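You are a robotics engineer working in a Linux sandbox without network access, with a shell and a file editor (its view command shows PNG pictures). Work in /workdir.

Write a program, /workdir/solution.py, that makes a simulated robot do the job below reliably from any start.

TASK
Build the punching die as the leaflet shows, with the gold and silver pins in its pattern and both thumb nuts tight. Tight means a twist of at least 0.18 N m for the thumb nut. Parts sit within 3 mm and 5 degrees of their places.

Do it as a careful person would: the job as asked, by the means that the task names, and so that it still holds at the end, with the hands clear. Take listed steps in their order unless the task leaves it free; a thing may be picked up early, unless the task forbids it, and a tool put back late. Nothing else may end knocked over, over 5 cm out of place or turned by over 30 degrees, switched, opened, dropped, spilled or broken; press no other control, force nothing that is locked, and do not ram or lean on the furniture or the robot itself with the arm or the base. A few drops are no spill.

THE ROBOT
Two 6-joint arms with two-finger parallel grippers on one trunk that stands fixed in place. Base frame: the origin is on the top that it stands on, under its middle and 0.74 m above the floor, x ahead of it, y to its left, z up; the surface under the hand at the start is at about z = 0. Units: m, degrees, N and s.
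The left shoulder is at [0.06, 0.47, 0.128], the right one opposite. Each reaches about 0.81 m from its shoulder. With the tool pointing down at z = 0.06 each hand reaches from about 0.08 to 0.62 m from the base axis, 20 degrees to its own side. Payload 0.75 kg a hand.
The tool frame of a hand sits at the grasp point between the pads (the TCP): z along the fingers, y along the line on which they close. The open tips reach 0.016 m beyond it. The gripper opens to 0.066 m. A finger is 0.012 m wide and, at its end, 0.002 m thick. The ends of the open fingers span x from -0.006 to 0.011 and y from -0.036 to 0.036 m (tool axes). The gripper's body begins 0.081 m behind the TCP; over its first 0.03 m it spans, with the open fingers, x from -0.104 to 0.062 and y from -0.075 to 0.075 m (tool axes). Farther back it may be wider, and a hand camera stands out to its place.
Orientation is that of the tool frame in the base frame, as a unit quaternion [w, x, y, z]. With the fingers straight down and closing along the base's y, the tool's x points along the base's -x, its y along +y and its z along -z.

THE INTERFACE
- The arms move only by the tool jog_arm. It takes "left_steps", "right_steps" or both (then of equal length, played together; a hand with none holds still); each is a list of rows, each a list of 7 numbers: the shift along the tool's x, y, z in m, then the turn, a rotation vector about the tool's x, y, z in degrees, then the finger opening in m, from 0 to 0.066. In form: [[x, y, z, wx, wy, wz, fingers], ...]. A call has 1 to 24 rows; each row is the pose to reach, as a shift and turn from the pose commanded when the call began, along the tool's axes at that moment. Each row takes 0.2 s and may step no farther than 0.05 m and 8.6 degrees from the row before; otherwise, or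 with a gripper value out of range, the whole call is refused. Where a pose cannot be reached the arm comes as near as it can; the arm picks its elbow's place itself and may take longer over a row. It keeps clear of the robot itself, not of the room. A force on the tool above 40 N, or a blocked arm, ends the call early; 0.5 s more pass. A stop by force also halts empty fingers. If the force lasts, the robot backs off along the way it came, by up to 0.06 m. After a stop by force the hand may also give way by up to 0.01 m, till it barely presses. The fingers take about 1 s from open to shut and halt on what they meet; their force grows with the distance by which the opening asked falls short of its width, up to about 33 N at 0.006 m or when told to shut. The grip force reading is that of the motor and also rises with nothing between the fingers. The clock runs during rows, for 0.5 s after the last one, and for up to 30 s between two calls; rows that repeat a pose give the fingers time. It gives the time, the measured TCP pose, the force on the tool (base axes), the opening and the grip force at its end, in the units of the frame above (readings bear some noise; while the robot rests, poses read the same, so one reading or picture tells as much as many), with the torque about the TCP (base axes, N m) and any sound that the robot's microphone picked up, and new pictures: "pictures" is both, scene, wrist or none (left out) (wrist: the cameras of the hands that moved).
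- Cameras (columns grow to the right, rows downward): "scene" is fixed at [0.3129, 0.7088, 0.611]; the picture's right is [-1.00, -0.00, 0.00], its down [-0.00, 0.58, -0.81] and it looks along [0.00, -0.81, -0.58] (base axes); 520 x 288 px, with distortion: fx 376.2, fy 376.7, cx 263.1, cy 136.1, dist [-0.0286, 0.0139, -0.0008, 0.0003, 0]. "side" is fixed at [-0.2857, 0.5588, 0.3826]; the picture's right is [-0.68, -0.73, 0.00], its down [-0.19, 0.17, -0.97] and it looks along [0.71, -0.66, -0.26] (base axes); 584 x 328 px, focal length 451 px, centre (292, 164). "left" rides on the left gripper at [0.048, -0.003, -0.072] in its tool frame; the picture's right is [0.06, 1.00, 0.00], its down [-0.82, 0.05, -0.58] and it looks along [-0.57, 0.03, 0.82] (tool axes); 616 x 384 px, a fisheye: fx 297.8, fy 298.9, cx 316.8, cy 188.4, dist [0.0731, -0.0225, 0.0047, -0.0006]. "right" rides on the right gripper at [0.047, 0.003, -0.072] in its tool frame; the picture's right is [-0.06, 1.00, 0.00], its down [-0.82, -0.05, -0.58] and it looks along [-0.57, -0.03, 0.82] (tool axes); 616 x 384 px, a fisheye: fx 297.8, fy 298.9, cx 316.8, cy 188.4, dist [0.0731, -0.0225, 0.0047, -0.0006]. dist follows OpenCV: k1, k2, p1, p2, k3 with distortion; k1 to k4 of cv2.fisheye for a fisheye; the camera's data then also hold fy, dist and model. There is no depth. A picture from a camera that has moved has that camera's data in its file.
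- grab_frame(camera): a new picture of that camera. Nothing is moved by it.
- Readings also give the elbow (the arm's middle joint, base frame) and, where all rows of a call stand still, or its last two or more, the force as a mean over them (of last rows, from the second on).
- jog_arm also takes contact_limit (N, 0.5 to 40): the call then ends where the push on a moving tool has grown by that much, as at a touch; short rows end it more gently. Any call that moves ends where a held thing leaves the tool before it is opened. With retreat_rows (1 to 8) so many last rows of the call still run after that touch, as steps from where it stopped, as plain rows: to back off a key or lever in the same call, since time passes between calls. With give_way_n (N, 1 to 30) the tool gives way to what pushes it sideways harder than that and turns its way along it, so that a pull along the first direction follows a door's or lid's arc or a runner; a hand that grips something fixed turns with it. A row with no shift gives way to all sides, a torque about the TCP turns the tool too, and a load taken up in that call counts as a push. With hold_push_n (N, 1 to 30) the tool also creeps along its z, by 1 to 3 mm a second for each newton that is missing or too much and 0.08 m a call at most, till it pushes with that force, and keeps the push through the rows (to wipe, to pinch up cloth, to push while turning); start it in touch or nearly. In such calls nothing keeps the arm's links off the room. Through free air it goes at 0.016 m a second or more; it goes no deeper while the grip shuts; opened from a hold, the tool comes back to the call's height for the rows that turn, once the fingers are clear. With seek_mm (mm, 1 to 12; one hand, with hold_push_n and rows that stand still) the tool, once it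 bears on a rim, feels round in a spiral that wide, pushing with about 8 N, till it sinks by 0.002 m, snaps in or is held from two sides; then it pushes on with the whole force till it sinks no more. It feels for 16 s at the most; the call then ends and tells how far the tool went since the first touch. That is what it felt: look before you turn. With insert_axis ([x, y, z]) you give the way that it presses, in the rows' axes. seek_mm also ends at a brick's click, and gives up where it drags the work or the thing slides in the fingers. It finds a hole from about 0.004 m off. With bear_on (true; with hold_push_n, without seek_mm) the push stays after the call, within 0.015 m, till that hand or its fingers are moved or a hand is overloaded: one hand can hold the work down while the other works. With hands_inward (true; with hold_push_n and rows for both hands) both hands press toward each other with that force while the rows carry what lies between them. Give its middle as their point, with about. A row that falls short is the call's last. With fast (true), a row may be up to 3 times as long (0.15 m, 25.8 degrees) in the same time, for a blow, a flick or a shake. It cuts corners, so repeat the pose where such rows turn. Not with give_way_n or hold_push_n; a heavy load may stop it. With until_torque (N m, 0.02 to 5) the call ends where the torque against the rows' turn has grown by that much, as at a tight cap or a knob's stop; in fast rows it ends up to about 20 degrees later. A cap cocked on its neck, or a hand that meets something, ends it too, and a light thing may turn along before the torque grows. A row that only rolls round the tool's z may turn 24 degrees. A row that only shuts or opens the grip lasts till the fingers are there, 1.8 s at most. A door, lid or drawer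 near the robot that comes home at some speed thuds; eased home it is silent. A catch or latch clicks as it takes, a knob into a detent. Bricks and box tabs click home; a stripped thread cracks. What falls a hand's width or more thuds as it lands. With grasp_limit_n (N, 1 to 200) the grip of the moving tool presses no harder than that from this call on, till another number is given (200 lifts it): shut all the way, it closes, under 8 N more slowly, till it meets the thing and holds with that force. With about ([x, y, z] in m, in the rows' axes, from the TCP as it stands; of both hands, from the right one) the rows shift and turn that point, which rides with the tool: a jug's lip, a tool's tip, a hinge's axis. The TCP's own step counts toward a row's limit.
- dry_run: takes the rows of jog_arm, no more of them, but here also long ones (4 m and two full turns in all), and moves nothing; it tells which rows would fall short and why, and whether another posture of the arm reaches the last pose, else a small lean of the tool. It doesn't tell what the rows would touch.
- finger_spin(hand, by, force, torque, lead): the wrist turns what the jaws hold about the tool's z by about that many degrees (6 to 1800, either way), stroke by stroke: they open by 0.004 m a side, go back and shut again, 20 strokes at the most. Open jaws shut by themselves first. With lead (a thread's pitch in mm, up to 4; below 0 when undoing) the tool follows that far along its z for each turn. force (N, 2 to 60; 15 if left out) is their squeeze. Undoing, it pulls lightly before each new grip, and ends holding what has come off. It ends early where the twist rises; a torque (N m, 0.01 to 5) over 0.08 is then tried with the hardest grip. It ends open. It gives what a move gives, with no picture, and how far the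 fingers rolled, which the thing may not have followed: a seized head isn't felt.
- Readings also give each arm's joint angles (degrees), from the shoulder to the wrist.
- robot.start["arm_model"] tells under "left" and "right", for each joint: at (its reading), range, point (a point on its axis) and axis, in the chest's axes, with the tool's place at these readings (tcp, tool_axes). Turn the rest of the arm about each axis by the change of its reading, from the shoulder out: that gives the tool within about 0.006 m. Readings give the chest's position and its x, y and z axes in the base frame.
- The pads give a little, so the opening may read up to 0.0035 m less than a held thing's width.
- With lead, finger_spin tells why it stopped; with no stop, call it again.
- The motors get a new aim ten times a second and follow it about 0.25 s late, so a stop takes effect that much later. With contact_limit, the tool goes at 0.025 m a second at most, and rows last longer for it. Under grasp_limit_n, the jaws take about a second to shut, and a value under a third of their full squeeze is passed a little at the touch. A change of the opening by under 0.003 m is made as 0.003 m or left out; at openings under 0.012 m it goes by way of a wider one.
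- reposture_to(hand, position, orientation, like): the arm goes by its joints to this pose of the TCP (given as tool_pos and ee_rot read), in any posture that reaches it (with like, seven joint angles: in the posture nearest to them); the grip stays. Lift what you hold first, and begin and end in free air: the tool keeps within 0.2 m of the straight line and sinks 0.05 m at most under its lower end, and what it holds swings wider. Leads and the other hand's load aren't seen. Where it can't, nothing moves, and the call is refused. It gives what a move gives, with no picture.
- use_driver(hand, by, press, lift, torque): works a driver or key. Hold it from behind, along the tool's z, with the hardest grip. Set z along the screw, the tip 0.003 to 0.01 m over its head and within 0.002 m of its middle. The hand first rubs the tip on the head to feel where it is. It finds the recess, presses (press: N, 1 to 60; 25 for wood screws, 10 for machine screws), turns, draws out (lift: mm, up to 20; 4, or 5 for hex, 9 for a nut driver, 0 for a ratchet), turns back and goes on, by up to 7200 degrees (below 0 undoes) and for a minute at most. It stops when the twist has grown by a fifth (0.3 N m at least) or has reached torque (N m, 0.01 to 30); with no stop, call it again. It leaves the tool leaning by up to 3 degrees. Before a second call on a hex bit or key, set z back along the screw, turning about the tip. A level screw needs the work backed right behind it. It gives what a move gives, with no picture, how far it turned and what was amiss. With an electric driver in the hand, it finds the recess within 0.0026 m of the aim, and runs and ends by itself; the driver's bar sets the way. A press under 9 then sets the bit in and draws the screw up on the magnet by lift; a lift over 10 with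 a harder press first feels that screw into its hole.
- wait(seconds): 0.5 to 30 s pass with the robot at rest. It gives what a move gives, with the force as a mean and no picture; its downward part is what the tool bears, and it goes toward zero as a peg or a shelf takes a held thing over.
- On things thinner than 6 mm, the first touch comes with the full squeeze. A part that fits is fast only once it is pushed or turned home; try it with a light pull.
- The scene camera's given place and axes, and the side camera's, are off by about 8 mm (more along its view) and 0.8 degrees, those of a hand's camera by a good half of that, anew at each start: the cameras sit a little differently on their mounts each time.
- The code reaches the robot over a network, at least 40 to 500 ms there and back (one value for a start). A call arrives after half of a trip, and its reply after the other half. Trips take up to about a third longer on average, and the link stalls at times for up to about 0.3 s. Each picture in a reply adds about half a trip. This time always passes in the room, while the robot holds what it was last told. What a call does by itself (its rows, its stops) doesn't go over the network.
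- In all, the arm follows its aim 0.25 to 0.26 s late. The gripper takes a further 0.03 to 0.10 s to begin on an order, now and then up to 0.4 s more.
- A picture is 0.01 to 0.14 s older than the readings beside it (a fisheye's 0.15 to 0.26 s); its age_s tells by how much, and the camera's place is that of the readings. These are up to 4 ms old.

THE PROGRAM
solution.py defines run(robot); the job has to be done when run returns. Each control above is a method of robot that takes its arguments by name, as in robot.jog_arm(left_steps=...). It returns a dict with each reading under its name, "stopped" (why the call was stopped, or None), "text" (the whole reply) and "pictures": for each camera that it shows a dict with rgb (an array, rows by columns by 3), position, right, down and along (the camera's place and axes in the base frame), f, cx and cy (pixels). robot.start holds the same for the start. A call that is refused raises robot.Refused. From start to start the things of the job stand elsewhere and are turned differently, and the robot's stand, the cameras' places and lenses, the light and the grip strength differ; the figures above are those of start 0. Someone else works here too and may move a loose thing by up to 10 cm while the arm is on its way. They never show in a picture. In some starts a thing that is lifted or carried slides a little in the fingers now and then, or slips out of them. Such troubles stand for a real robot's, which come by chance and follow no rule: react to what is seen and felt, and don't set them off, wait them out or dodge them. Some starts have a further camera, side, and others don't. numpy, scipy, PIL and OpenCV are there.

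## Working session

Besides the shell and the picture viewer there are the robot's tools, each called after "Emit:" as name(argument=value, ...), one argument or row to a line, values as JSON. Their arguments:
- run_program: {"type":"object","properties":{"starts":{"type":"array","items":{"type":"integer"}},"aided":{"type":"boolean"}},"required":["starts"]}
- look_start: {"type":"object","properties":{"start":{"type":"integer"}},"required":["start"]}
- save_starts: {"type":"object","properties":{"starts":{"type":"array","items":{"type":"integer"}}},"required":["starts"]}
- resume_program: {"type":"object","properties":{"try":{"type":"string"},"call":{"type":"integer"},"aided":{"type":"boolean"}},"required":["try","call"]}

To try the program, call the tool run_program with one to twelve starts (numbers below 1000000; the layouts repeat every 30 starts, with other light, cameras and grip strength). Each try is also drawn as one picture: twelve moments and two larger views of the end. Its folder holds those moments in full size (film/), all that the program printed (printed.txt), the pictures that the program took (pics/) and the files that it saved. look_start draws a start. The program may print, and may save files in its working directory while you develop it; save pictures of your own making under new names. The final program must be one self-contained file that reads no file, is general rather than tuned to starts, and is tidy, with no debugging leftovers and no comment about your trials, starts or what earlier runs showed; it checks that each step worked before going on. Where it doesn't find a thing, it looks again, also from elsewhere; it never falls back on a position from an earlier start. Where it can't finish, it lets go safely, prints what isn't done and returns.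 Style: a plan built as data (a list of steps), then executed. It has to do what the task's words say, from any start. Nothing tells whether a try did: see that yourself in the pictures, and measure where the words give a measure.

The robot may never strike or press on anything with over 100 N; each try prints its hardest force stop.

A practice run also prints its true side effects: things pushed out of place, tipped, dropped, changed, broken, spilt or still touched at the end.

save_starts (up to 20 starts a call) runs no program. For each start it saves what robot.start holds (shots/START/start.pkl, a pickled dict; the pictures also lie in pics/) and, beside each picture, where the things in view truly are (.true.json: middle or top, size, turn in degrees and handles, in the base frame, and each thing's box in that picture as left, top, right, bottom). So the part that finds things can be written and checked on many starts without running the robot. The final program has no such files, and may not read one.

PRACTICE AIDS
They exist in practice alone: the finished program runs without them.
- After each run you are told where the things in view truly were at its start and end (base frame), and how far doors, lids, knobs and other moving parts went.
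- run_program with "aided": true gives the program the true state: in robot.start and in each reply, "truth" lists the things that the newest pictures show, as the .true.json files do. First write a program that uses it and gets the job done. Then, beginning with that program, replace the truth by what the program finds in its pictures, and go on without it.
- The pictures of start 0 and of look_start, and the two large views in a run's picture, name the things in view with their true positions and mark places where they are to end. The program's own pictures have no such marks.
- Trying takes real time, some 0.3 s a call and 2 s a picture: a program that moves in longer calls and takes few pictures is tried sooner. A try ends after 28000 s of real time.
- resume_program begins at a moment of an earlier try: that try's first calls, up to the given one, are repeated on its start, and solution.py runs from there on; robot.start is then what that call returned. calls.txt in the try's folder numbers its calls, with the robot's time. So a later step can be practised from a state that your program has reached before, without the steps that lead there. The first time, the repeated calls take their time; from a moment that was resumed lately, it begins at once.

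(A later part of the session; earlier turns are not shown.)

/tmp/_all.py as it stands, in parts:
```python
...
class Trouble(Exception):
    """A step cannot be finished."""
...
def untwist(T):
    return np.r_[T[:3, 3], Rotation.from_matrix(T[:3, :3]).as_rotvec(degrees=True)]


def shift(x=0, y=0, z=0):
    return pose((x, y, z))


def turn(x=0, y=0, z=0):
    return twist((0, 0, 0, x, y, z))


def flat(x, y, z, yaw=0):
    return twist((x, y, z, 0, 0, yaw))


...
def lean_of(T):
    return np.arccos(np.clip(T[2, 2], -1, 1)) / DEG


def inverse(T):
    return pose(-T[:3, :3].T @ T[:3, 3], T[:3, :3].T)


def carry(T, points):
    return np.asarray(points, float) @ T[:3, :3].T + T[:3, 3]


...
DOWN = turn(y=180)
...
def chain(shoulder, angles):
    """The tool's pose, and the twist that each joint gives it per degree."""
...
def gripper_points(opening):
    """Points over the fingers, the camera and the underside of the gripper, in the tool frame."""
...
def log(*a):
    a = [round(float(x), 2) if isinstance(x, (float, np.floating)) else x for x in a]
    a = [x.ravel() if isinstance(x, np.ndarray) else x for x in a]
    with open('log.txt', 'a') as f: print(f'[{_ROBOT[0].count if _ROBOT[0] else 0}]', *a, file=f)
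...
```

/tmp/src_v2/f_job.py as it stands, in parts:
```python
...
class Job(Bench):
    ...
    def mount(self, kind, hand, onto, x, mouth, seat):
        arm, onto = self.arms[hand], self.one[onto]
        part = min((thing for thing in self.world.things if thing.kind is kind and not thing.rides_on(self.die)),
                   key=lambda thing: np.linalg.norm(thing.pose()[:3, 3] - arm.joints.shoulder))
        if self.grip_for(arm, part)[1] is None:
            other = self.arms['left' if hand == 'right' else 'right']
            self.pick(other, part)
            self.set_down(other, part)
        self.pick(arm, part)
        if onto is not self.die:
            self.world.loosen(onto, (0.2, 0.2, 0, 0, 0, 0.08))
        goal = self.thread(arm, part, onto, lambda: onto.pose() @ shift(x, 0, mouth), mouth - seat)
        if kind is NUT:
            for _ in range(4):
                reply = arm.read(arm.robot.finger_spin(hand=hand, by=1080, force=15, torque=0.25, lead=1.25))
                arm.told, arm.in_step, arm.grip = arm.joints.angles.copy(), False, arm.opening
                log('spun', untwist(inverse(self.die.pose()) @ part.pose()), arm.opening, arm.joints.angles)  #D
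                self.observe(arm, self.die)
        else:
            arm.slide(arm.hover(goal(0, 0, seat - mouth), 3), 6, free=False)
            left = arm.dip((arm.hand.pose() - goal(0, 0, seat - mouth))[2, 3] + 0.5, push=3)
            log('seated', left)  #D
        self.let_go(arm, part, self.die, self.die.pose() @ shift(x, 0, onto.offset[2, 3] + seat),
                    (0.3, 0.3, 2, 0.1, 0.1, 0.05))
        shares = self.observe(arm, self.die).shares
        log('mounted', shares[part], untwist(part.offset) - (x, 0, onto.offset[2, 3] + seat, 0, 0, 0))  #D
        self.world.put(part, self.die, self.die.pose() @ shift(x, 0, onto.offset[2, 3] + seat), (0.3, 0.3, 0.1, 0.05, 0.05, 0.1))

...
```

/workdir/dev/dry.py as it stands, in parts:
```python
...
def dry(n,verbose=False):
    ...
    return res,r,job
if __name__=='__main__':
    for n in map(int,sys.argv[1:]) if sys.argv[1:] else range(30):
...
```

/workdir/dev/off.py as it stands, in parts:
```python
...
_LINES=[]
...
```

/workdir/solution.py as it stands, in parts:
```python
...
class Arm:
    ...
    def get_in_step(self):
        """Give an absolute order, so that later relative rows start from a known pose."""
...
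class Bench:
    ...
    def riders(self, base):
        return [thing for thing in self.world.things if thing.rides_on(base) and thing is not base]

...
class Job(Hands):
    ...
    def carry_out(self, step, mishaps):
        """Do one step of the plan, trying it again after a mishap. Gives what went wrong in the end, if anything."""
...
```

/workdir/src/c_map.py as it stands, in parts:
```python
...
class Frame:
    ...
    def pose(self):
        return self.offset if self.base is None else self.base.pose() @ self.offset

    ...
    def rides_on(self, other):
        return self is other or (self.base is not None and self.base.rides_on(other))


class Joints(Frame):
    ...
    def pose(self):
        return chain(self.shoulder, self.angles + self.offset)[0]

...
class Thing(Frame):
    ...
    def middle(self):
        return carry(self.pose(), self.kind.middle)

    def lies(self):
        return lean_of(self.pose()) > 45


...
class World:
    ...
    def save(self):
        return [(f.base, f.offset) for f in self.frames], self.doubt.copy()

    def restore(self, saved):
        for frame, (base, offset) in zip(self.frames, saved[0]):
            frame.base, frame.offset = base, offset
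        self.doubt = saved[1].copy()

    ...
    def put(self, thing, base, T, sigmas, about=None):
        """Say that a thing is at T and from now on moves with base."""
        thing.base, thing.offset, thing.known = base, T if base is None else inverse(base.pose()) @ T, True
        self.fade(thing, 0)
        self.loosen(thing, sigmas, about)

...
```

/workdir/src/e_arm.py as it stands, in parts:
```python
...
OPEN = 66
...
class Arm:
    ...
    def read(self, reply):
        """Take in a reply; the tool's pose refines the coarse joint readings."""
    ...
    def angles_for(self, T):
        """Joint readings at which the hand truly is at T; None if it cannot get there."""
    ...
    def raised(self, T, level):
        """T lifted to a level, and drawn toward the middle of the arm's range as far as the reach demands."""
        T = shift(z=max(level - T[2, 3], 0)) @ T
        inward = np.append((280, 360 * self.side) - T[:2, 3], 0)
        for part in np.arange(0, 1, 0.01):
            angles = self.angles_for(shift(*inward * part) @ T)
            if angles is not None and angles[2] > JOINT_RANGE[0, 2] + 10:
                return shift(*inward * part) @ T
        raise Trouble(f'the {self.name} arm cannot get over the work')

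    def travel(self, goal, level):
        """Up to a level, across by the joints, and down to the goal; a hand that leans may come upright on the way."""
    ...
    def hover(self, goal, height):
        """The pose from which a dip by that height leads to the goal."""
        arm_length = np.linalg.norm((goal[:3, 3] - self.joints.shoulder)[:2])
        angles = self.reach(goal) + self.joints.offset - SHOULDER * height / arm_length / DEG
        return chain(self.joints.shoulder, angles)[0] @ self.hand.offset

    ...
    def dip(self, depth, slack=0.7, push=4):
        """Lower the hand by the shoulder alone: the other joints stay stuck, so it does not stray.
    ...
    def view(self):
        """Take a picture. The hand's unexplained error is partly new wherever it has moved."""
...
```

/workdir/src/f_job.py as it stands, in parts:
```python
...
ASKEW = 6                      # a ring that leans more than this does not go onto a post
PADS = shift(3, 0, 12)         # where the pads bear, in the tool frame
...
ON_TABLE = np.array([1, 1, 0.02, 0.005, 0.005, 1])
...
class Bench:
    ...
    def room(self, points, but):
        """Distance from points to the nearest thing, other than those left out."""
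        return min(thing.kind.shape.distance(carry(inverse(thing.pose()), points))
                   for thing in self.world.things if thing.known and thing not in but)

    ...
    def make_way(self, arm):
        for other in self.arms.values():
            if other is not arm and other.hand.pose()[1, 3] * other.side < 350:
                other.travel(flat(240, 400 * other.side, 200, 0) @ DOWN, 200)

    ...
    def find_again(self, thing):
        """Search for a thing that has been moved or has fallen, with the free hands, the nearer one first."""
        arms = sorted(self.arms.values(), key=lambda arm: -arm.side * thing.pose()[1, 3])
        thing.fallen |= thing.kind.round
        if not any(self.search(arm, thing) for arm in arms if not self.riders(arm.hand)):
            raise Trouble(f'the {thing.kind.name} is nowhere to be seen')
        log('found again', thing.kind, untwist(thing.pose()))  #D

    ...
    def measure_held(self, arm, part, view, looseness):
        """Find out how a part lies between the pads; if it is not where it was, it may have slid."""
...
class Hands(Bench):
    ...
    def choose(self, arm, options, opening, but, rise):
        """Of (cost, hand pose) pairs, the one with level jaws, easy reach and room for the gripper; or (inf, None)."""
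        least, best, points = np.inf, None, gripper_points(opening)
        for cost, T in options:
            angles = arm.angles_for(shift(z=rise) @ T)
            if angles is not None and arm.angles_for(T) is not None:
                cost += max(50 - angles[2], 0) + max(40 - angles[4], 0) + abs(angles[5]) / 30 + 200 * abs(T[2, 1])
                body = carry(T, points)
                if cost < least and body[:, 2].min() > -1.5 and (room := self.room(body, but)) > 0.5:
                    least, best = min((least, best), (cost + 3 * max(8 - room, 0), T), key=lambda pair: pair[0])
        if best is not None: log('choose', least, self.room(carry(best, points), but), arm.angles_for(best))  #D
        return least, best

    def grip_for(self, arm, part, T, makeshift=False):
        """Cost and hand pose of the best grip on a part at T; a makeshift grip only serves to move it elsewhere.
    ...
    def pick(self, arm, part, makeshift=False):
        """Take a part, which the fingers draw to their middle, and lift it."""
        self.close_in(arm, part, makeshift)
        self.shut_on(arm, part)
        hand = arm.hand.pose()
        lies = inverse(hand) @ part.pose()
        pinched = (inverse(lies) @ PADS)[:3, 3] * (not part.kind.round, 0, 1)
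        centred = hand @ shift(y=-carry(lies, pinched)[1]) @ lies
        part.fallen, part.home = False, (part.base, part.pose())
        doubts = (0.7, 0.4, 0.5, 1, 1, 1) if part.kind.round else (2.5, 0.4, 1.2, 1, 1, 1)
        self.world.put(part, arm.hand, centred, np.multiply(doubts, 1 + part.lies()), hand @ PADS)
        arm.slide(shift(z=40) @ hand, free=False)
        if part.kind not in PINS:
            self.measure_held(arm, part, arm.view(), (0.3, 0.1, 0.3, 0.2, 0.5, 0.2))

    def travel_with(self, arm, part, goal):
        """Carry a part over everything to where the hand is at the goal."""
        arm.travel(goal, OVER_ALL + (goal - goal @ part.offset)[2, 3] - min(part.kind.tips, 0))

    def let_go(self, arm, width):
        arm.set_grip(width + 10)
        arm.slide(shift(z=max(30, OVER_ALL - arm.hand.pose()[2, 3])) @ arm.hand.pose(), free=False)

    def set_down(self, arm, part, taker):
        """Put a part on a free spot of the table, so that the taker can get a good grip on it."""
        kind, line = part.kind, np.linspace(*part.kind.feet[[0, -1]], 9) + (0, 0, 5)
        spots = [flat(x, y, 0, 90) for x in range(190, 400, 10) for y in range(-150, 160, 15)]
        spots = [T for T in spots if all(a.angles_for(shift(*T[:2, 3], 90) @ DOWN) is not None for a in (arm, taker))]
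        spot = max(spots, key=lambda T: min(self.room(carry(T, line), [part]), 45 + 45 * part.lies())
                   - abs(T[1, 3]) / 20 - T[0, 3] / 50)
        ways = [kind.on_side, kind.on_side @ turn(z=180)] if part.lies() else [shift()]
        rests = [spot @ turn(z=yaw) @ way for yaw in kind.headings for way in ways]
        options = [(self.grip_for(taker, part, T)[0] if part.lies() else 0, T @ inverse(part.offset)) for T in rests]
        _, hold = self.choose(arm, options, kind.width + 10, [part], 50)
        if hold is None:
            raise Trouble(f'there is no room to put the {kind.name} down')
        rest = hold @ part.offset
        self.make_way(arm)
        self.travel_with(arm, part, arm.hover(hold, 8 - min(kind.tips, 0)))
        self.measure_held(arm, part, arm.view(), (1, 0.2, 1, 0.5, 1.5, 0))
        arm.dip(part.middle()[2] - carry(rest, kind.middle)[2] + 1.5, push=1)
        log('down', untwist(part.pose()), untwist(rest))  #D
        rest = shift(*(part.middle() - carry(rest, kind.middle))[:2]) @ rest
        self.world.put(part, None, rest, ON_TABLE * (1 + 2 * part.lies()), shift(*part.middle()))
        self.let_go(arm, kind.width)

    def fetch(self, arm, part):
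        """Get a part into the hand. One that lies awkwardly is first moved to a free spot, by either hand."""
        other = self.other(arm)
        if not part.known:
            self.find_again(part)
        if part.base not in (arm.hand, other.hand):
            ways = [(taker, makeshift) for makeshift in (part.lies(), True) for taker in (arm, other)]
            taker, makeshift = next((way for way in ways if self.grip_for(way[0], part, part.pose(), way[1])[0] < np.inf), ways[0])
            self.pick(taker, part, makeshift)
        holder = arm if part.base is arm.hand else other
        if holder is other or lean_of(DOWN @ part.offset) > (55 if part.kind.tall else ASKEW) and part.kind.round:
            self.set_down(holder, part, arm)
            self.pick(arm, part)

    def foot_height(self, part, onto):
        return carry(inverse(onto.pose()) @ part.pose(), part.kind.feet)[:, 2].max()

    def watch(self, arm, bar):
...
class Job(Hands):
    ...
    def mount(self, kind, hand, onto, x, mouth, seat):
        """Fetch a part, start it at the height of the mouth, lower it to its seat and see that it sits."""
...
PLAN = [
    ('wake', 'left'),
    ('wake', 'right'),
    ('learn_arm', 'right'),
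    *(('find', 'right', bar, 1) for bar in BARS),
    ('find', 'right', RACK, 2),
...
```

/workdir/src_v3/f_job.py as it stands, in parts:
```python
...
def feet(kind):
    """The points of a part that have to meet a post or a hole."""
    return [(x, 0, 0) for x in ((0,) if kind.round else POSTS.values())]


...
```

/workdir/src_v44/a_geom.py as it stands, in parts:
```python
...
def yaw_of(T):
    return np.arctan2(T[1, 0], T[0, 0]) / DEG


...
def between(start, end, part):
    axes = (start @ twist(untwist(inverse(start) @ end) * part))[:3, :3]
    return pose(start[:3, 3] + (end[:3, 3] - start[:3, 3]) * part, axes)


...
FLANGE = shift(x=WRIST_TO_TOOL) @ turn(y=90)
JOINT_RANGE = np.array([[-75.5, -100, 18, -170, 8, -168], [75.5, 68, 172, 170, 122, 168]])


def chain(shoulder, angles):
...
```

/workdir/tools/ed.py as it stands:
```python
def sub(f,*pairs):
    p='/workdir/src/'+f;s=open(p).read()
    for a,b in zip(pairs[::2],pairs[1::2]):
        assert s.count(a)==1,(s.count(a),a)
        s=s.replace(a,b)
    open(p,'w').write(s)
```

```bash
cd /workdir && python3 - <<'E'
import sys;sys.path.insert(0,'tools')
from ed import sub
sub('f_job.py',
"body[:, 2].min() > -1.5 and","body[:, 2].min() > -6 and",
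'''        self.world.put(part, arm.hand, centred, np.multiply(doubts, 1 + part.lies()), hand @ PADS)
''','''        self.world.put(part, arm.hand, centred, np.multiply(doubts, 1 + (lean_of(centred) > ASKEW)), hand @ PADS)
''',
'''            ways = [(taker, makeshift) for makeshift in (part.lies(), True) for taker in (arm, other)]
            taker, makeshift = next((way for way in ways if self.grip_for(way[0], part, part.pose(), way[1])[0] < np.inf), ways[0])
            self.pick(taker, part, makeshift)
''','''            for taker, makeshift in ((arm, part.lies()), (other, part.lies()), (arm, True), (other, True)):
                if self.grip_for(taker, part, part.pose(), makeshift)[1] is not None:
                    break
            self.pick(taker, part, makeshift)
''',
"if holder is other or lean_of(DOWN @ part.offset) > (55 if part.kind.tall else ASKEW) and part.kind.round:",
"if holder is other or part.kind.round and lean_of(DOWN @ part.offset) > (55 if part.kind.tall else ASKEW):",
)
E
time python3 dev/dry.py 1 2 3
cat > dev/drylie.py <<'E'
"""dry run of lying parts"""
exec(open('/workdir/dev/dry.py').read().split("if __name__")[0])
import time
def prep(n,upto):
    global PLAN
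    P=PLAN;PLAN=P[:upto];res,r,job=dry(n);PLAN=P;return r,job
def clearance(job,r,first,part):
    worst=[1e9,1e9]
    for h,q,w,c in r.path[first:]:
        T=chain(r.sh[h],q)[0];p=carry(T,gripper_points(w));worst=np.minimum(worst,[job.room(p,[part]),p[:,2].min()])
    return worst
rng=np.random.default_rng(1)
for n,step in [(1,13),(2,14),(3,16),(4,19),(5,20),(6,23),(7,17),(8,18)]:
    r,job=prep(n,step);S=PLAN[step];kind=S[1];base=job.world.save()
    part=min((t for t in job.world.things if t.kind is kind and not t.rides_on(job.die)),key=lambda t:np.linalg.norm(t.pose()[:3,3]-job.arms[S[2]].joints.shoulder))
    for k in range(5):
        job.world.restore(base)
        while True:
            T=flat(rng.uniform(190,480),rng.uniform(-200,200),0,rng.uniform(0,360))@kind.on_side
            if job.room(carry(T,np.linspace((0,0,0),(0,0,kind.height),6)),[part])>kind.width/2+3: break
        job.world.put(part,None,T,ON_TABLE);part.fallen=True;job.part=part;_LINES.clear();first=len(r.path);t0=time.time()
        try: job.mount(*S[1:]);res='ok'
        except Trouble as e: res=str(e)
        cs=[(l.split()[1][:5],l.split()[2][:4],np.round(np.array(l[l.index('[')+1:-1].split(),float)).astype(int).tolist()) for l,m in zip(_LINES,_LINES[1:]) if l.startswith('choose') and m.startswith(('pick','thread'))]
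        dn=[l[:30] for l in _LINES if l.startswith('down')]
        print(n,kind,S[2],part.home and carry(T,kind.middle)[:2].round(),res,dn,cs[1:],'%.1fs'%(time.time()-t0))
        for a in job.arms.values(): a.grip=OPEN;a.travel(a.raised(a.hand.pose(),200),0)
E
time python3 dev/drylie.py
```

```text
1 ok 713 199 1305 [(6.5, 5.7, 'thread pressure bar'), (8.9, 0.0, 'thread silver pin')] (6.5, 5.7, 'thread pressure bar')
2 ok 712 200 1306 [(6.5, 5.6, 'thread pressure bar'), (8.4, 0.5, 'thread silver pin')] (42.1, 10.3, 'pick silver pin')
3 ok 708 198 1298 [(6.4, 5.8, 'thread pressure bar'), (8.4, 0.4, 'thread silver pin')] (43.1, 19.7, 'pick silver pin')
1 buffer left [465. -75.] ok ['down [189.84  -9.66   8.97 -69'] [('49.51', '16.8', [-68, 19, 122, -101, 16, 117]), ('4.253', '7.12', [-43, 44, 66, -30, 104, -42])] 1.5s
1 buffer left [198. 101.] ok ['down [189.94  -9.64   9.04 -69'] [('49.50', '16.8', [-68, 19, 122, -101, 16, 117]), ('4.253', '7.12', [-43, 44, 66, -30, 104, -42])] 1.5s
1 buffer left [249. -95.] the right hand cannot get at the buffer [] [] 0.3s
1 buffer left [469.  90.] ok ['down [189.92  -9.65   9.04 -69'] [('49.50', '16.8', [-68, 19, 122, -101, 16, 117]), ('4.253', '7.12', [-43, 44, 66, -30, 104, -42])] 1.5s
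1 buffer left [201.  11.] ok ['down [189.92  -9.65   9.04 -69'] [('49.50', '16.8', [-68, 19, 122, -101, 16, 117]), ('4.253', '7.12', [-43, 44, 66, -30, 104, -42])] 1.4s
2 buffer right [208.  57.] ok ['down [190.05   9.62   9.04  69'] [('49.48', '16.8', [68, 19, 122, 101, 16, -117]), ('4.046', '7.12', [39, 38, 78, 28, 100, 36])] 1.5s
2 buffer right [233. 128.] ok ['down [189.88   9.64   8.94  69'] [('49.50', '16.8', [68, 19, 122, 101, 16, -117]), ('4.046', '7.12', [39, 38, 78, 28, 100, 36])] 1.4s
2 buffer right [440. 151.] the right arm cannot get over the work [] [] 0.2s
2 buffer right [ 269. -197.] ok ['down [189.92   9.65   9.04  69'] [('49.50', '16.8', [68, 19, 122, 101, 16, -117]), ('4.046', '7.12', [39, 38, 78, 28, 100, 36])] 1.5s
2 buffer right [399. 134.] the right arm cannot get over the work [] [] 0.1s
3 gold pin left [252.  56.] a place is beyond the reach of the left arm ['down [183.29 -24.06   0.43 -54'] [] 1.1s
3 gold pin left [197.  69.] ok ['down [183.22 -24.08   0.3  -54'] [('31.45', '9.69', [-62, 20, 117, -68, 28, 101]), ('5.447', '15.2', [-75, 48, 55, 38, 101, 59])] 1.5s
3 gold pin left [430. 154.] ok ['down [183.22 -24.08   0.3  -54'] [('31.45', '9.69', [-62, 20, 117, -68, 28, 101]), ('5.447', '15.2', [-75, 48, 55, 38, 101, 59])] 1.5s
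3 gold pin left [261. 107.] ok ['down [183.24 -24.09   0.34 -54'] [('31.44', '9.67', [-62, 20, 117, -68, 28, 101]), ('5.447', '15.2', [-75, 48, 55, 38, 101, 59])] 1.4s
3 gold pin left [238. -50.] ok ['down [183.24 -24.11   0.41 -54'] [('31.44', '9.68', [-62, 20, 117, -68, 28, 101]), ('5.447', '15.2', [-75, 48, 55, 38, 101, 59])] 1.4s
4 gold pin right [192. -95.] ok ['down [ 189.87 -175.72    1.4  '] [('25.52', '13.0', [75, 39, 82, -10, 98, 167]), ('2.047', '8.79', [45, 45, 61, 36, 102, 53])] 1.6s
4 gold pin right [221.  53.] ok ['down [ 189.87 -175.72    1.4  '] [('25.52', '13.0', [75, 39, 82, -10, 98, 167]), ('2.047', '8.79', [45, 45, 61, 36, 102, 53])] 1.5s
4 gold pin right [442.  53.] ok ['down [ 176.94 -128.59    0.35 '] [('23.91', '13.7', [42, 9, 136, 62, 46, -128]), ('1.990', '8.84', [45, 45, 61, 36, 102, 53])] 1.5s
4 gold pin right [ 479. -103.] ok ['down [ 189.87 -175.72    1.4  '] [('25.52', '13.0', [75, 39, 82, -10, 98, 167]), ('2.047', '8.79', [45, 45, 61, 36, 102, 53])] 1.4s
4 gold pin right [211. -97.] ok ['down [ 177.02 -128.59    0.43 '] [('23.91', '13.7', [42, 9, 136, 62, 46, -128]), ('1.990', '8.84', [45, 45, 61, 36, 102, 53])] 1.4s
5 silver pin right [ 392. -149.] ok ['down [189.84  22.97   0.59  65'] [('44.83', '10.9', [68, 17, 122, 78, 14, -95]), ('12.29', '5.42', [44, 7, 125, 69, 33, 79])] 1.4s
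5 silver pin right [360. 136.] ok ['down [189.92  23.71   1.3   65'] [('44.81', '10.8', [68, 17, 122, 78, 14, -95]), ('12.29', '5.42', [44, 7, 125, 69, 33, 79])] 1.3s
5 silver pin right [ 222. -119.] ok ['down [189.83  22.92   0.35  65'] [('44.83', '10.9', [68, 17, 122, 78, 14, -95]), ('12.29', '5.42', [44, 7, 125, 69, 33, 79])] 1.5s
5 silver pin right [472. 110.] ok ['down [189.92  23.69   1.39  65'] [('44.81', '10.8', [68, 17, 122, 78, 14, -95]), ('12.29', '5.42', [44, 7, 125, 69, 33, 79])] 1.3s
5 silver pin right [ 436. -150.] ok ['down [189.84  22.97   0.59  65'] [('44.83', '10.9', [68, 17, 122, 78, 14, -95]), ('12.29', '5.42', [44, 7, 125, 69, 33, 79])] 1.4s
6 silver pin left [244. -43.] there is no room to put the silver pin down [] [] 1.0s
6 silver pin left [248. 195.] ok ['down [178.12  55.25   0.57 -43'] [('29.07', '6.17', [-52, 16, 124, -62, 42, 117]), ('21.45', '1.95', [-75, 23, 100, 57, 42, 88])] 1.5s
6 silver pin left [333. 189.] the right hand cannot get at the silver pin [] [] 0.2s
6 silver pin left [ 452. -193.] ok ['down [189.92   6.3    1.28 -65'] [('44.89', '37.6', [-66, 14, 128, -86, 15, 105]), ('21.45', '1.95', [-75, 23, 100, 57, 42, 88])] 1.4s
6 silver pin left [480. -95.] ok ['down [189.92   6.3    1.28 -65'] [('44.89', '37.6', [-66, 14, 128, -86, 15, 105]), ('21.45', '1.95', [-75, 23, 100, 57, 42, 88])] 1.4s
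7 gold pin left [ 227. -111.] ok ['down [189.81 -24.94   0.27 -65'] [('44.83', '21.9', [-68, 17, 122, -78, 15, 96]), ('2.558', '9.44', [-46, 42, 66, -43, 88, -67])] 1.5s
7 gold pin left [212. 185.] ok ['down [189.84 -24.96   0.36 -65'] [('44.83', '21.9', [-68, 17, 122, -78, 15, 96]), ('2.457', '9.49', [-46, 42, 66, -43, 88, -67])] 1.4s
7 gold pin left [ 200. -125.] a place is beyond the reach of the left arm ['down [189.85 -24.95   0.37 -65'] [] 1.0s
7 gold pin left [235.   4.] the right hand cannot get at the gold pin [] [] 0.2s
7 gold pin left [ 203. -130.] ok ['down [189.8  -24.94   0.25 -65'] [('44.83', '21.9', [-68, 17, 122, -78, 15, 96]), ('2.457', '9.49', [-46, 42, 66, -43, 88, -67])] 1.3s
8 gold pin right None the left hand cannot get at the gold pin [] [] 0.2s
8 gold pin right [364. -96.] ok ['down [189.79  54.96   0.26  65'] [('59.31', '2.94', [69, 21, 116, 68, 14, -83]), ('1.316', '10.7', [46, 41, 68, 25, 109, 35])] 1.4s
8 gold pin right [469. 101.] the right arm cannot get over the work [] [] 0.1s
8 gold pin right [ 197. -174.] ok ['down [189.79  54.96   0.26  65'] [('59.31', '2.94', [69, 21, 116, 68, 14, -83]), ('1.316', '10.7', [46, 41, 68, 25, 109, 35])] 1.3s
8 gold pin right [206. -46.] ok ['down [189.81  54.99   0.38  65'] [('59.30', '2.94', [69, 21, 116, 68, 14, -83]), ('1.316', '10.7', [46, 41, 68, 25, 109, 35])] 1.4s
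real	0m28.752s
user	0m28.749s
sys	0m0.092s

real	1m22.882s
user	1m22.785s
sys	0m0.152s
```

```bash
cd /workdir && python3 - <<'E'
import re
p='src/f_job.py';s=open(p).read()
a=s.index("    def set_down(");b=s.index("    def foot_height(")
s=s[:a]+'''    def set_down(self, arm, part, taker):
        """Put a part on a free spot of the table for the taker; one that lies is turned to suit the next grip."""
        kind, line = part.kind, np.linspace(*part.kind.feet[[0, -1]], 9) + (0, 0, 5)
        handy = np.array([220, 105 * (arm.side + taker.side)])
        spots = [flat(*(handy + (x, y)), 0, 90) for x in range(-10, 180, 10) for y in range(-90, 100, 15)]
        spots = [T for T in spots if all(a.angles_for(shift(*T[:2, 3], 90) @ DOWN) is not None for a in (arm, taker))]
        spot = max(spots, key=lambda T: min(self.room(carry(T, line), [part]), 45) - np.hypot(*T[:2, 3] - handy) / 30)
        ways = [kind.on_side, kind.on_side @ turn(z=180)] if part.lies() else [shift()]
        options = [(self.grip_for(arm, part, T)[0] if part.lies() and arm is taker else 0, T @ inverse(part.offset))
                   for T in (spot @ turn(z=yaw) @ way for yaw in kind.headings for way in ways)]
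        _, hold = self.choose(arm, options, kind.width + 10, [part], 50)
        if hold is None:
            raise Trouble(f'there is no room to put the {kind.name} down')
        rest = hold @ part.offset
        self.make_way(arm)
        self.travel_with(arm, part, arm.hover(hold, 8 - min(kind.tips, 0)))
        self.measure_held(arm, part, arm.view(), (1, 0.2, 1, 0.5, 1.5, 0))
        arm.dip((part.middle() - carry(rest, kind.middle))[2] + 1.5, push=1)
        log('down', untwist(part.pose()), untwist(rest))  #D
        rest = shift(*(part.middle() - carry(rest, kind.middle))[:2]) @ rest
        self.world.put(part, None, rest, ON_TABLE * (1 + 2 * part.lies()), shift(*part.middle()))
        self.let_go(arm, kind.width)

    def fetch(self, arm, part):
        """Get a part into the hand. One that lies awkwardly is first moved to a free spot, by either hand."""
        if not part.known:
            self.find_again(part)
        other, awkward = self.other(arm), part.lies()
        for _ in range(3):
            if part.base not in (arm.hand, other.hand):
                for taker, makeshift in ((arm, awkward), (other, awkward), (arm, True), (other, True)):
                    if self.grip_for(taker, part, part.pose(), makeshift)[1] is not None:
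                        break
                self.pick(taker, part, makeshift)
            slant = lean_of(DOWN @ part.offset) * part.kind.round
            if part.base is arm.hand and slant < (55 if part.kind.tall else ASKEW):
                return
            awkward = part.lies() and part.base is other.hand
            self.set_down(other if part.base is other.hand else arm, part, arm)
        raise Trouble(f'the {arm.name} hand gets no good grip on the {part.kind.name}')

'''+s[b:]
open(p,'w').write(s)
p='dev/drylie.py';s=open(p).read()
s=s.replace("except Trouble as e: res=str(e)","except Trouble as e: res=str(e)+str([f.name for f in traceback.extract_tb(e.__traceback__)][2:])").replace("dn=[l[:30]","dn=[l[6:21]").replace("part.home and ","").replace("cs[1:]","cs[-2:]").replace("range(5)","range(4)")
open(p,'w').write(s)
E
time python3 dev/drylie.py
```

```text
1 buffer left [465. -75.] ok ['207.01 170.73  '] [('26.54', '10.7', [-37, 5, 145, -79, 42, 135]), ('4.269', '7.11', [-43, 44, 66, -30, 104, -42])] 1.4s
1 buffer left [198. 101.] ok ['207.19 170.82  '] [('26.54', '10.6', [-37, 5, 145, -79, 42, 135]), ('4.269', '7.11', [-43, 44, 66, -30, 104, -42])] 1.4s
1 buffer left [249. -95.] the right hand cannot get at the buffer['fetch', 'pick', 'close_in'] [] [] 0.3s
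1 buffer left [469.  90.] ok ['207.18 170.82  '] [('26.54', '10.6', [-37, 5, 145, -79, 42, 135]), ('4.269', '7.11', [-43, 44, 66, -30, 104, -42])] 1.4s
2 buffer right [201.  11.] ok [' 217.09 -200.8 '] [('26.63', '8.54', [30, 4, 146, 74, 45, -138]), ('4.055', '7.11', [39, 38, 78, 28, 100, 36])] 1.5s
2 buffer right [208.  57.] ok [' 217.11 -200.82'] [('26.63', '8.53', [30, 4, 146, 74, 45, -138]), ('4.055', '7.11', [39, 38, 78, 28, 100, 36])] 1.4s
2 buffer right [233. 128.] ok [' 216.96 -200.76'] [('26.63', '8.57', [30, 4, 146, 74, 45, -138]), ('4.055', '7.11', [39, 38, 78, 28, 100, 36])] 1.4s
2 buffer right [440. 151.] the right arm cannot get over the work['fetch', 'pick', 'close_in', 'make_way', 'travel', '<genexpr>', 'raised'] [] [('36.14', '0.67', [-46, 24, 101, 25, 36, -54])] 0.1s
3 gold pin left [252.  56.] ok ['184.4  300.65  '] [('25.28', '13.5', [-29, 18, 120, -19, 79, 161]), ('5.479', '15.3', [-75, 48, 55, 38, 101, 59])] 1.5s
3 gold pin left [197.  69.] ok ['184.27 300.35  '] [('25.28', '13.2', [-29, 18, 120, -19, 79, 161]), ('5.479', '15.3', [-75, 48, 55, 38, 101, 59])] 1.4s
3 gold pin left [430. 154.] ok ['184.27 300.35  '] [('25.28', '13.2', [-29, 18, 120, -19, 79, 161]), ('5.479', '15.3', [-75, 48, 55, 38, 101, 59])] 1.4s
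3 gold pin left [261. 107.] ok ['215.49 276.16  '] [('23.53', '56.6', [-10, -18, 169, -76, 37, 132]), ('5.417', '15.4', [-75, 48, 55, 38, 101, 59])] 1.4s
4 gold pin right [238. -50.] ok [' 197.6  -197.66'] [('24.55', '9.99', [32, 18, 121, 38, 68, -141]), ('1.991', '8.84', [45, 45, 61, 36, 102, 53])] 1.5s
4 gold pin right [192. -95.] ok [' 226.36 -234.89'] [('25.14', '18.2', [74, 29, 101, -20, 86, 156]), ('1.989', '8.82', [45, 45, 61, 36, 102, 53])] 1.5s
4 gold pin right [221.  53.] ok [' 226.36 -234.89'] [('25.14', '18.2', [74, 29, 101, -20, 86, 156]), ('1.989', '8.82', [45, 45, 61, 36, 102, 53])] 1.3s
4 gold pin right [442.  53.] ok [' 197.56 -197.65'] [('24.55', '9.99', [32, 18, 121, 38, 68, -141]), ('1.991', '8.84', [45, 45, 61, 36, 102, 53])] 1.4s
5 silver pin right [211. -97.] ok [' 203.11 -194.  '] [('24.35', '9.81', [29, 13, 130, 46, 60, -137]), ('12.30', '5.41', [44, 7, 125, 69, 33, 79])] 1.4s
5 silver pin right [ 392. -149.] ok [' 203.11 -194.  '] [('24.35', '9.81', [29, 13, 130, 46, 60, -137]), ('12.30', '5.41', [44, 7, 125, 69, 33, 79])] 1.5s
5 silver pin right [360. 136.] ok ['215.86 -22.19  ', ' 225.84 -232.98'] [('25.14', '9.42', [74, 28, 102, -20, 86, 156]), ('12.29', '5.43', [44, 7, 125, 69, 33, 79])] 2.0s
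5 silver pin right [ 222. -119.] ok [' 225.93 -232.96'] [('25.14', '9.34', [74, 28, 102, -20, 86, 156]), ('12.29', '5.43', [44, 7, 125, 69, 33, 79])] 1.4s
6 silver pin left [472. 110.] ok ['219.8  233.75  '] [('25.40', '9.72', [-69, 31, 97, 13, 90, -163]), ('21.47', '1.95', [-75, 23, 100, 57, 42, 88])] 1.5s
6 silver pin left [470. -39.] ok ['213.39 187.91  '] [('23.94', '41.4', [-29, 2, 146, -67, 43, 131]), ('21.46', '1.95', [-75, 23, 100, 57, 42, 88])] 1.4s
6 silver pin left [244. -43.] ok ['196.29 210.37  '] [('24.96', '8.85', [-40, 26, 106, -25, 82, 151]), ('21.45', '1.95', [-75, 23, 100, 57, 42, 88])] 1.5s
6 silver pin left [248. 195.] ok ['219.8  233.75  '] [('25.40', '9.72', [-69, 31, 97, 13, 90, -163]), ('21.47', '1.95', [-75, 23, 100, 57, 42, 88])] 1.6s
7 gold pin left [333. 189.] ok ['226.36 234.89  '] [('25.14', '18.6', [-74, 29, 101, 20, 86, -156]), ('2.458', '9.48', [-46, 42, 66, -43, 88, -67])] 1.4s
7 gold pin left [ 227. -111.] ok ['226.41 234.92  '] [('25.14', '18.6', [-74, 29, 101, 20, 86, -156]), ('2.458', '9.48', [-46, 42, 66, -43, 88, -67])] 1.3s
7 gold pin left [212. 185.] ok ['213.02 186.12  '] [('23.94', '96.5', [-29, 2, 146, -66, 43, 131]), ('2.462', '9.47', [-46, 42, 66, -43, 88, -67])] 1.3s
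7 gold pin left [ 200. -125.] ok ['195.3  203.98  '] [('24.74', '33.9', [-35, 22, 113, -31, 75, 146]), ('2.460', '9.48', [-46, 42, 66, -43, 88, -67])] 1.4s
8 gold pin right [ 355. -137.] ok [' 216.37 -234.9 '] [('25.18', '8.61', [75, 28, 102, -19, 86, 157]), ('1.318', '10.7', [46, 41, 68, 25, 109, 35])] 1.4s
8 gold pin right [ 203. -130.] ok [' 216.37 -234.9 '] [('25.18', '8.61', [75, 28, 102, -19, 86, 157]), ('1.318', '10.7', [46, 41, 68, 25, 109, 35])] 1.3s
8 gold pin right [467. 119.] the left hand cannot get at the gold pin['fetch', 'pick', 'close_in'] [] [] 0.2s
8 gold pin right [364. -96.] ok [' 216.37 -234.9 '] [('25.18', '8.61', [75, 28, 102, -19, 86, 157]), ('1.318', '10.7', [46, 41, 68, 25, 109, 35])] 1.3s
real	1m17.045s
user	1m16.929s
sys	0m0.100s
```

```bash
cd /workdir && python3 - <<'E'
import sys;sys.path.insert(0,'tools')
from ed import sub
sub('a_geom.py','''[75.5, 68, 172, 170, 122, 168]])
''','''[75.5, 68, 172, 170, 122, 168]])
EASY_RANGE = np.array([[-68, -90, 50, -140, 38, -140], [68, 60, 155, 140, 108, 140]])
''')
sub('f_job.py',"cost += max(50 - angles[2], 0) + max(40 - angles[4], 0) + abs(angles[5]) / 30 + 200 * abs(T[2, 1])",
"cost += np.abs(angles - np.clip(angles, *EASY_RANGE)).sum() + abs(angles[5]) / 30 + 200 * abs(T[2, 1])")
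sub('e_arm.py','''        """T lifted to a level, and drawn toward the middle of the arm's range as far as the reach demands."""
        T = shift(z=max(level - T[2, 3], 0)) @ T
        inward = np.append((280, 360 * self.side) - T[:2, 3], 0)
        for part in np.arange(0, 1, 0.01):
            angles = self.angles_for(shift(*inward * part) @ T)
            if angles is not None and angles[2] > JOINT_RANGE[0, 2] + 10:
                return shift(*inward * part) @ T
''','''        """T lifted to a level, and drawn toward an easy upright pose as far as the reach demands."""
        T = shift(z=max(level - T[2, 3], 0)) @ T
        easy = flat(280, 360 * self.side, T[2, 3], yaw_of(T @ DOWN)) @ DOWN
        for part in np.arange(0, 1, 0.01):
            angles = self.angles_for(between(T, easy, part))
            if angles is not None and angles[2] > JOINT_RANGE[0, 2] + 10 and angles[4] < JOINT_RANGE[1, 4] - 5:
                return between(T, easy, part)
''')
E
sed -i 's/        for a in job.arms.values(): a.grip=OPEN;a.travel(a.raised(a.hand.pose(),200),0)/        job.take_stock()/' dev/drylie.py
time python3 dev/drylie.py
```

```text
1 buffer left [465. -75.] ok ['207.01 170.73  '] [('26.54', '10.7', [-37, 5, 145, -79, 42, 135]), ('4.509', '7.11', [-40, 38, 77, -36, 93, -49])] 1.5s
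1 buffer left [198. 101.] ok ['207.19 170.82  '] [('26.54', '10.6', [-37, 5, 145, -79, 42, 135]), ('4.509', '7.11', [-40, 38, 77, -36, 93, -49])] 1.4s
1 buffer left [249. -95.] the right hand cannot get at the buffer['fetch', 'pick', 'close_in'] [] [] 0.3s
1 buffer left [469.  90.] ok ['207.18 170.82  '] [('26.54', '10.6', [-37, 5, 145, -79, 42, 135]), ('4.509', '7.11', [-40, 38, 77, -36, 93, -49])] 1.4s
2 buffer right [201.  11.] ok [' 217.09 -200.8 '] [('26.63', '8.54', [30, 4, 146, 74, 45, -138]), ('4.315', '7.11', [36, 33, 87, 34, 91, 43])] 1.4s
2 buffer right [208.  57.] ok [' 217.11 -200.82'] [('26.63', '8.53', [30, 4, 146, 74, 45, -138]), ('4.315', '7.11', [36, 33, 87, 34, 91, 43])] 1.3s
2 buffer right [233. 128.] ok [' 216.96 -200.76'] [('26.63', '8.57', [30, 4, 146, 74, 45, -138]), ('4.315', '7.11', [36, 33, 87, 34, 91, 43])] 1.4s
2 buffer right [440. 151.] ok ['209.86  -9.65  ', ' 217.08 -200.85'] [('26.63', '8.51', [30, 4, 146, 74, 45, -138]), ('4.315', '7.11', [36, 33, 87, 34, 91, 43])] 2.1s
3 gold pin left [252.  56.] ok ['196.82 278.83  '] [('24.55', '42.8', [-9, 2, 146, -45, 58, 145]), ('5.039', '7.54', [-48, 15, 113, -64, 31, -88])] 1.6s
3 gold pin left [197.  69.] ok ['196.65 278.7   '] [('24.55', '42.7', [-9, 2, 146, -45, 58, 145]), ('5.039', '7.54', [-48, 15, 113, -64, 31, -88])] 1.5s
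3 gold pin left [430. 154.] ok ['196.65 278.7   '] [('24.55', '42.7', [-9, 2, 146, -45, 58, 145]), ('5.039', '7.54', [-48, 15, 113, -64, 31, -88])] 1.5s
3 gold pin left [261. 107.] ok ['202.55 275.88  '] [('24.34', '47.6', [-6, -3, 154, -54, 52, 142]), ('5.391', '7.58', [-48, 15, 113, -64, 31, -88])] 1.4s
4 gold pin right [238. -50.] ok [' 219.41 -185.22'] [('25.19', '8.76', [33, -3, 154, 82, 33, -130]), ('2.188', '8.82', [42, 37, 75, 41, 89, 59])] 1.5s
4 gold pin right [192. -95.] ok [' 197.69 -197.81'] [('24.55', '9.99', [32, 18, 121, 38, 68, -141]), ('2.187', '8.82', [42, 37, 75, 41, 89, 59])] 1.5s
4 gold pin right [221.  53.] ok [' 197.68 -197.79'] [('24.55', '9.99', [32, 18, 121, 38, 68, -141]), ('2.187', '8.82', [42, 37, 75, 41, 89, 59])] 1.5s
4 gold pin right [442.  53.] ok [' 197.56 -197.65'] [('24.55', '9.99', [32, 18, 121, 38, 68, -141]), ('2.187', '8.82', [42, 37, 75, 41, 89, 59])] 1.4s
5 silver pin right [211. -97.] ok [' 203.11 -194.  '] [('24.35', '9.81', [29, 13, 130, 46, 60, -137]), ('11.01', '5.41', [44, 7, 125, 69, 33, 79])] 1.4s
5 silver pin right [ 392. -149.] ok [' 203.11 -194.  '] [('24.35', '9.81', [29, 13, 130, 46, 60, -137]), ('11.01', '5.41', [44, 7, 125, 69, 33, 79])] 1.4s
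5 silver pin right [360. 136.] ok ['215.86 -22.19  ', ' 199.41 -198.79'] [('24.54', '10.5', [32, 18, 121, 38, 68, -141]), ('11.00', '5.41', [44, 7, 125, 69, 33, 79])] 2.2s
5 silver pin right [ 222. -119.] ok [' 199.34 -198.64'] [('24.54', '10.4', [32, 18, 121, 38, 68, -141]), ('11.00', '5.41', [44, 7, 125, 69, 33, 79])] 1.6s
6 silver pin left [472. 110.] ok ['199.41 198.79  '] [('24.54', '19.8', [-32, 18, 121, -38, 68, 141]), ('21.91', '1.83', [-50, 22, 102, -58, 38, -90])] 1.4s
6 silver pin left [470. -39.] ok ['213.39 187.91  '] [('23.94', '41.4', [-29, 2, 146, -67, 43, 131]), ('21.91', '1.83', [-50, 22, 102, -58, 38, -90])] 1.4s
6 silver pin left [244. -43.] ok ['202.95 193.87  '] [('24.35', '27.8', [-29, 13, 130, -46, 60, 137]), ('21.91', '1.83', [-50, 22, 102, -58, 38, -90])] 1.4s
6 silver pin left [248. 195.] ok ['199.41 198.79  '] [('24.54', '19.8', [-32, 18, 121, -38, 68, 141]), ('21.91', '1.83', [-50, 22, 102, -58, 38, -90])] 1.5s
7 gold pin left [333. 189.] ok ['212.86 185.99  '] [('23.94', '96.5', [-29, 2, 146, -66, 43, 131]), ('2.462', '9.47', [-46, 42, 66, -43, 88, -67])] 1.4s
7 gold pin left [ 227. -111.] ok ['197.7  197.76  '] [('24.55', '32.4', [-32, 18, 121, -38, 68, 141]), ('2.460', '9.47', [-46, 42, 66, -43, 88, -67])] 1.5s
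7 gold pin left [212. 185.] ok ['213.02 186.12  '] [('23.94', '96.5', [-29, 2, 146, -66, 43, 131]), ('2.462', '9.47', [-46, 42, 66, -43, 88, -67])] 1.4s
7 gold pin left [ 200. -125.] ok ['207.   188.65  '] [('24.17', '64.7', [-28, 7, 138, -55, 52, 134]), ('2.462', '9.47', [-46, 42, 66, -43, 88, -67])] 1.5s
8 gold pin right [ 355. -137.] ok [' 191.68 -192.63'] [('24.36', '10.7', [30, 12, 131, 46, 59, -137]), ('5.950', '7.54', [43, 2, 132, 73, 30, 77])] 1.5s
8 gold pin right [ 203. -130.] ok [' 191.68 -192.63'] [('24.36', '10.7', [30, 12, 131, 46, 59, -137]), ('5.950', '7.54', [43, 2, 132, 73, 30, 77])] 1.6s
8 gold pin right [467. 119.] the left hand cannot get at the gold pin['fetch', 'pick', 'close_in'] [] [] 0.2s
8 gold pin right [364. -96.] ok [' 191.68 -192.63'] [('24.36', '10.7', [30, 12, 131, 46, 59, -137]), ('5.950', '7.54', [43, 2, 132, 73, 30, 77])] 1.6s
real	1m20.553s
user	1m20.494s
sys	0m0.107s
```

```bash
cd /workdir && for s in 213 215 216 217 218 219; do echo == $s; grep -n "DROP\|TROUBLE\|STEP" runs/040_start$s/log.txt | tail -12 | cut -c1-130 | grep -B1 -A1 DROP | tail -4;  n=$(grep -n DROP runs/040_start$s/log.txt | tail -1 | cut -d: -f1); tail -n +$n runs/040_start$s/log.txt | grep "fit#" | head -2 | cut -c1-100; done
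```

```text
== 213
--
507:[411] STEP 18 mount gold pin right pin carrier -88.9 8 -33 t 661.2 real 1027.09 12:19:25
526:[425] DROP gold pin down 69.65 [ 233.88 -113.79   84.24]
527:[425] TROUBLE practice drop of the gold pin
[433]  fit#136 gold p:0.70 prior 0.1 n 54
[433]  fit#137 gold p:0.52 prior 0.2 n 108
== 215
521:[408] STEP 18 mount gold pin right pin carrier -88.9 8 -33 t 705.4 real 1069.06 12:19:39
537:[422] DROP gold pin down 50.71 [ 232.91 -110.71   86.63]
538:[422] TROUBLE practice drop of the gold pin
[430]  fit#134 gold p:0.73 prior 0.6 n 83
[430]  fit#135 gold p:0.62 prior 1.1 n 106
== 216
278:[238] TROUBLE practice drop of the buffer
312:[268] STEP 14 mount buffer right die -121.9 92 37 t 477.0 real 675.46 12:13:01
352:[304] DROP buffer rise 73.94 [213.39   5.79  94.06]
353:[304] TROUBLE practice drop of the buffer
[314]  fit#113 buffer:0.56 prior 0.8 n 120
[314]  fit#114 buffer:0.58 prior 0.6 n 30
== 217
--
1135:[837] STEP 26 mount thumb nut right die -121.9 92 89 t 1391.9 real 2133.77 12:37:59
1173:[872] DROP thumb nut lift 32.63 [209.85  -1.99  29.87]
1174:[872] TROUBLE practice drop of the thumb nut
[882]  fit#291 thumb :0.78 prior 0.4 n 80
[888]  fit#301 thumb :0.93 prior 0.2 n 77
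== 218
--
516:[407] STEP 18 mount gold pin right pin carrier -88.9 8 -33 t 863.2 real 1189.87 12:22:13
531:[419] DROP gold pin down 70.46 [ 229.69 -113.79   85.54]
532:[419] TROUBLE practice drop of the gold pin
[427]  fit#150 gold p:0.44 prior 0.2 n 108
[427]  fit#151 gold p:0.78 prior 0.4 n 66
== 219
661:[525] STEP 21 mount silver pin right pin carrier -12.7 8 -29 t 864.4 real 1355.25 12:24:14
685:[541] DROP silver pin down 67.68 [296.1  -39.64  65.48]
686:[541] TROUBLE practice drop of the silver pin
[549]  fit#174 die:0.82 guide :0.75 pin ca:0.90 buffer:0.80 buffer:0.80 gold p:0.76 gold p:0.83 gold
[551]  fit#175 die:0.90 guide :0.94 pin ca:0.79 buffer:0.33 gold p:0.78 gold p:0.76 gold p:0.73 gold
```

```bash
cd /workdir && cat > exp/after.py <<'E'

def experiment(job, robot):
    for arm in job.arms.values():
        arm.read(robot.start); arm.told = arm.joints.angles.copy(); arm.grip = arm.opening; arm.get_in_step(); arm.last_look = None
    part = job.part
    job.world.put(part, None, shift(*part.home[1][:2, 3] * 0 + NEAR, 0), ON_TABLE); part.known = False; part.fallen = True
    number = 10 + len(job.riders(job.die)); mount = job.mount
    def first(*a):
        job.part = job.part or part; mount(*a)
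    job.mount = first
    log('STEP', number, *PLAN[number])
    print(job.carry_out(PLAN[number], (Trouble, robot.Refused)), robot.count)
E
./build.py exp 40/213 136 exp/after.py && echo "NEAR = (234, -114)" >> solution.py
```

```text
resume 040_start213 call 433
```

Emit:
resume_program(
  try="040_start213",
  call=433,
)

```text
start 213: the program ran to its end; ended at 860 s after 72 calls; force stops 0; side effects: none; picture: runs/041_start213/film.png
truly, at the start (base frame, m): guide bar middle [0.367, -0.282, 0.019], turned -15.0 degrees; pin carrier middle [0.339, -0.387, 0.016], turned -15.0 degrees; pressure bar middle [0.353, -0.335, 0.016], turned -15.0 degrees; long punch pin middle [0.453, 0.035, 0.032], turned -99.0 degrees; short punch pin middle [0.459, 0.071, 0.03], turned -99.0 degrees; long punch pin middle [0.447, -0.001, 0.032], turned -99.0 degrees; short punch pin middle [0.441, -0.036, 0.03], turned -99.0 degrees; short punch pin middle [0.424, -0.143, 0.03], turned -99.0 degrees; long punch pin middle [0.436, -0.072, 0.032], turned -99.0 degrees; short punch pin middle [0.419, -0.178, 0.03], turned -99.0 degrees; long punch pin middle [0.43, -0.107, 0.032], turned -99.0 degrees; brass spacer middle [0.254, 0.239, 0.021], turned -93.0 degrees; urethane buffer middle [0.314, 0.236, 0.02], turned -93.0 degrees; brass spacer middle [0.251, 0.179, 0.021], turned -93.0 degrees; urethane buffer middle [0.311, 0.176, 0.02], turned -93.0 degrees; thumb nut middle [0.374, 0.233, 0.017], turned 87.0 degrees
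truly, at the end (base frame, m): guide bar middle [0.297, -0.025, 0.03], turned 90.0 degrees; pin carrier middle [0.297, -0.024, 0.061], turned 90.0 degrees; pressure bar middle [0.353, -0.335, 0.016], turned -15.0 degrees; long punch pin middle [0.298, 0.064, 0.05], turned -104.0 degrees; short punch pin middle [0.456, 0.072, 0.03], turned -99.0 degrees; long punch pin middle [0.298, 0.013, 0.05], turned -103.0 degrees; short punch pin middle [0.44, -0.034, 0.03], turned -99.0 degrees; short punch pin middle [0.424, -0.141, 0.03], turned -99.0 degrees; long punch pin middle [0.435, -0.07, 0.032], turned -99.0 degrees; short punch pin middle [0.418, -0.177, 0.03], turned -99.0 degrees; long punch pin middle [0.298, -0.113, 0.05], turned -55.0 degrees; brass spacer middle [0.297, 0.097, 0.021], turned -104.0 degrees; urethane buffer middle [0.297, 0.098, 0.047], turned -97.0 degrees; brass spacer middle [0.297, -0.147, 0.021], turned -135.0 degrees; urethane buffer middle [0.297, -0.146, 0.047], turned -144.0 degrees; thumb nut middle [0.373, 0.234, 0.017], turned 87.0 degrees
None 505
```

```bash
cd /workdir; grep -v "  aim\|   step\|choose" runs/041_start213/log.txt | awk '!/fit#/ || NR>0' | cut -c1-170 | uniq -w 8 -c | cut -c5- | head -90; grep -c "aim" runs/041_start213/log.txt
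```

```text
  1 [435] STEP 18 mount gold pin right pin carrier -88.9 8 -33
 10 [437]  fit#1 gold p:0.52 prior 0.8 n 104
  8 [439]  fit#11 gold p:0.35 prior 0.8 n 103
  7 [442]  fit#19 gold p:0.64 prior 0.2 n 97
 10 [444]  fit#26 gold p:0.42 prior 0.7 n 87
 10 [446]  fit#36 gold p:0.58 prior 0.5 n 106
  9 [448]  fit#46 gold p:0.38 prior 0.1 n 112
  1 [448] found again gold pin [ 185.44  -70.02    2.85  116.53    1.16 -134.63]
  1 [448] pick gold pin
  1 [450]  fit#55 gold p:0.88 prior 0.9 n 109
  1 [450] TROUBLE a place is beyond the reach of the right arm
  1 [454] pick gold pin
  1 [457]  fit#56 gold p:0.92 prior 0.5 n 78
  1 [459]  fit#57 gold p:0.85 prior 0.9 n 93
  1 [461]   dip 10.83 told 8.83 left 2.26
  1 [462]   dip 10.83 told 11.09 left 0.19
  1 [463]  fit#58 gold p:0.77 prior 2.3 n 122
  1 [463] closed in [ 1.75 -0.6  -1.61  0.37 -0.58 -0.35]
  1 [464] grip 11.6
  1 [469]  fit#59 gold p:0.81 prior 0.3 n 122
  1 [469]   held [ 40.96   0.24 -18.92] [ 0.22  0.12 -0.16] w 11.6
  1 [470]   dip 10.4 told 8.4 left 2.73
  1 [471]   dip 10.4 told 11.13 left 1.51
  1 [472]   dip 10.4 told 11.4 left 1.42
  1 [472] down [ 207.56 -186.85    2.21   45.03   76.84  -48.49] [ 207.3  -188.      2.28   44.17   76.51  -48.21]
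  1 [474] pick gold pin
  1 [478]  fit#60 gold p:0.81 prior 0.9 n 108
  1 [480]  fit#61 gold p:0.71 prior 0.6 n 94
  1 [481]   dip 10.72 told 8.72 left 1.64
  1 [482]   dip 10.72 told 10.36 left 1.04
  1 [483]   dip 10.72 told 11.41 left 0.72
  1 [484]   dip 10.72 told 12.41 left 0.73
  1 [485]   dip 10.72 told 12.72 left 0.68
  1 [486]  fit#62 gold p:0.85 prior 1.3 n 79
  1 [486] closed in [-0.54  0.18 -0.02  0.05 -0.08  0.25]
  1 [487] grip 11.6
  1 [488] thread gold pin
  2 [492]  fit#63 die:0.96 guide :0.72 pin ca:0.95 gold p:0.74 prior 2.1 n 303
  1 [492]   held [-32.3    0.39  33.05] [ 0.33  0.15 -0.07] w 11.6
  1 [494]  fit#65 die:0.86 guide :0.93 pin ca:0.91 prior 2.7 n 280
  1 [496]   dip 9.54 told 7.54 left 2.47
  1 [497]  fit#66 gold p:0.74 prior 0.3 n 71
  1 [497]   held [-32.13   0.32  32.97] [ 0.17 -0.06 -0.08] w 11.6
  1 [497] dipped 0 [-0.39  0.47 -4.71]
  1 [499]   dip 3.1 told 1.1 left 2.5
  1 [500]   dip 3.1 told 3.6 left 2.38
  1 [501]   dip 3.1 told 5.99 left 2.31
  1 [502]   dip 3.1 told 6.1 left 2.28
  1 [502] seated 2.28
  1 [505]  fit#67 die:0.77 guide :0.82 pin ca:0.90 gold p:0.65 prior 1.2 n 357
  1 [505] mounted 0.65 [-0.01 -0.11 -0.38  0.01 -0.   -0.  ]
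5
```

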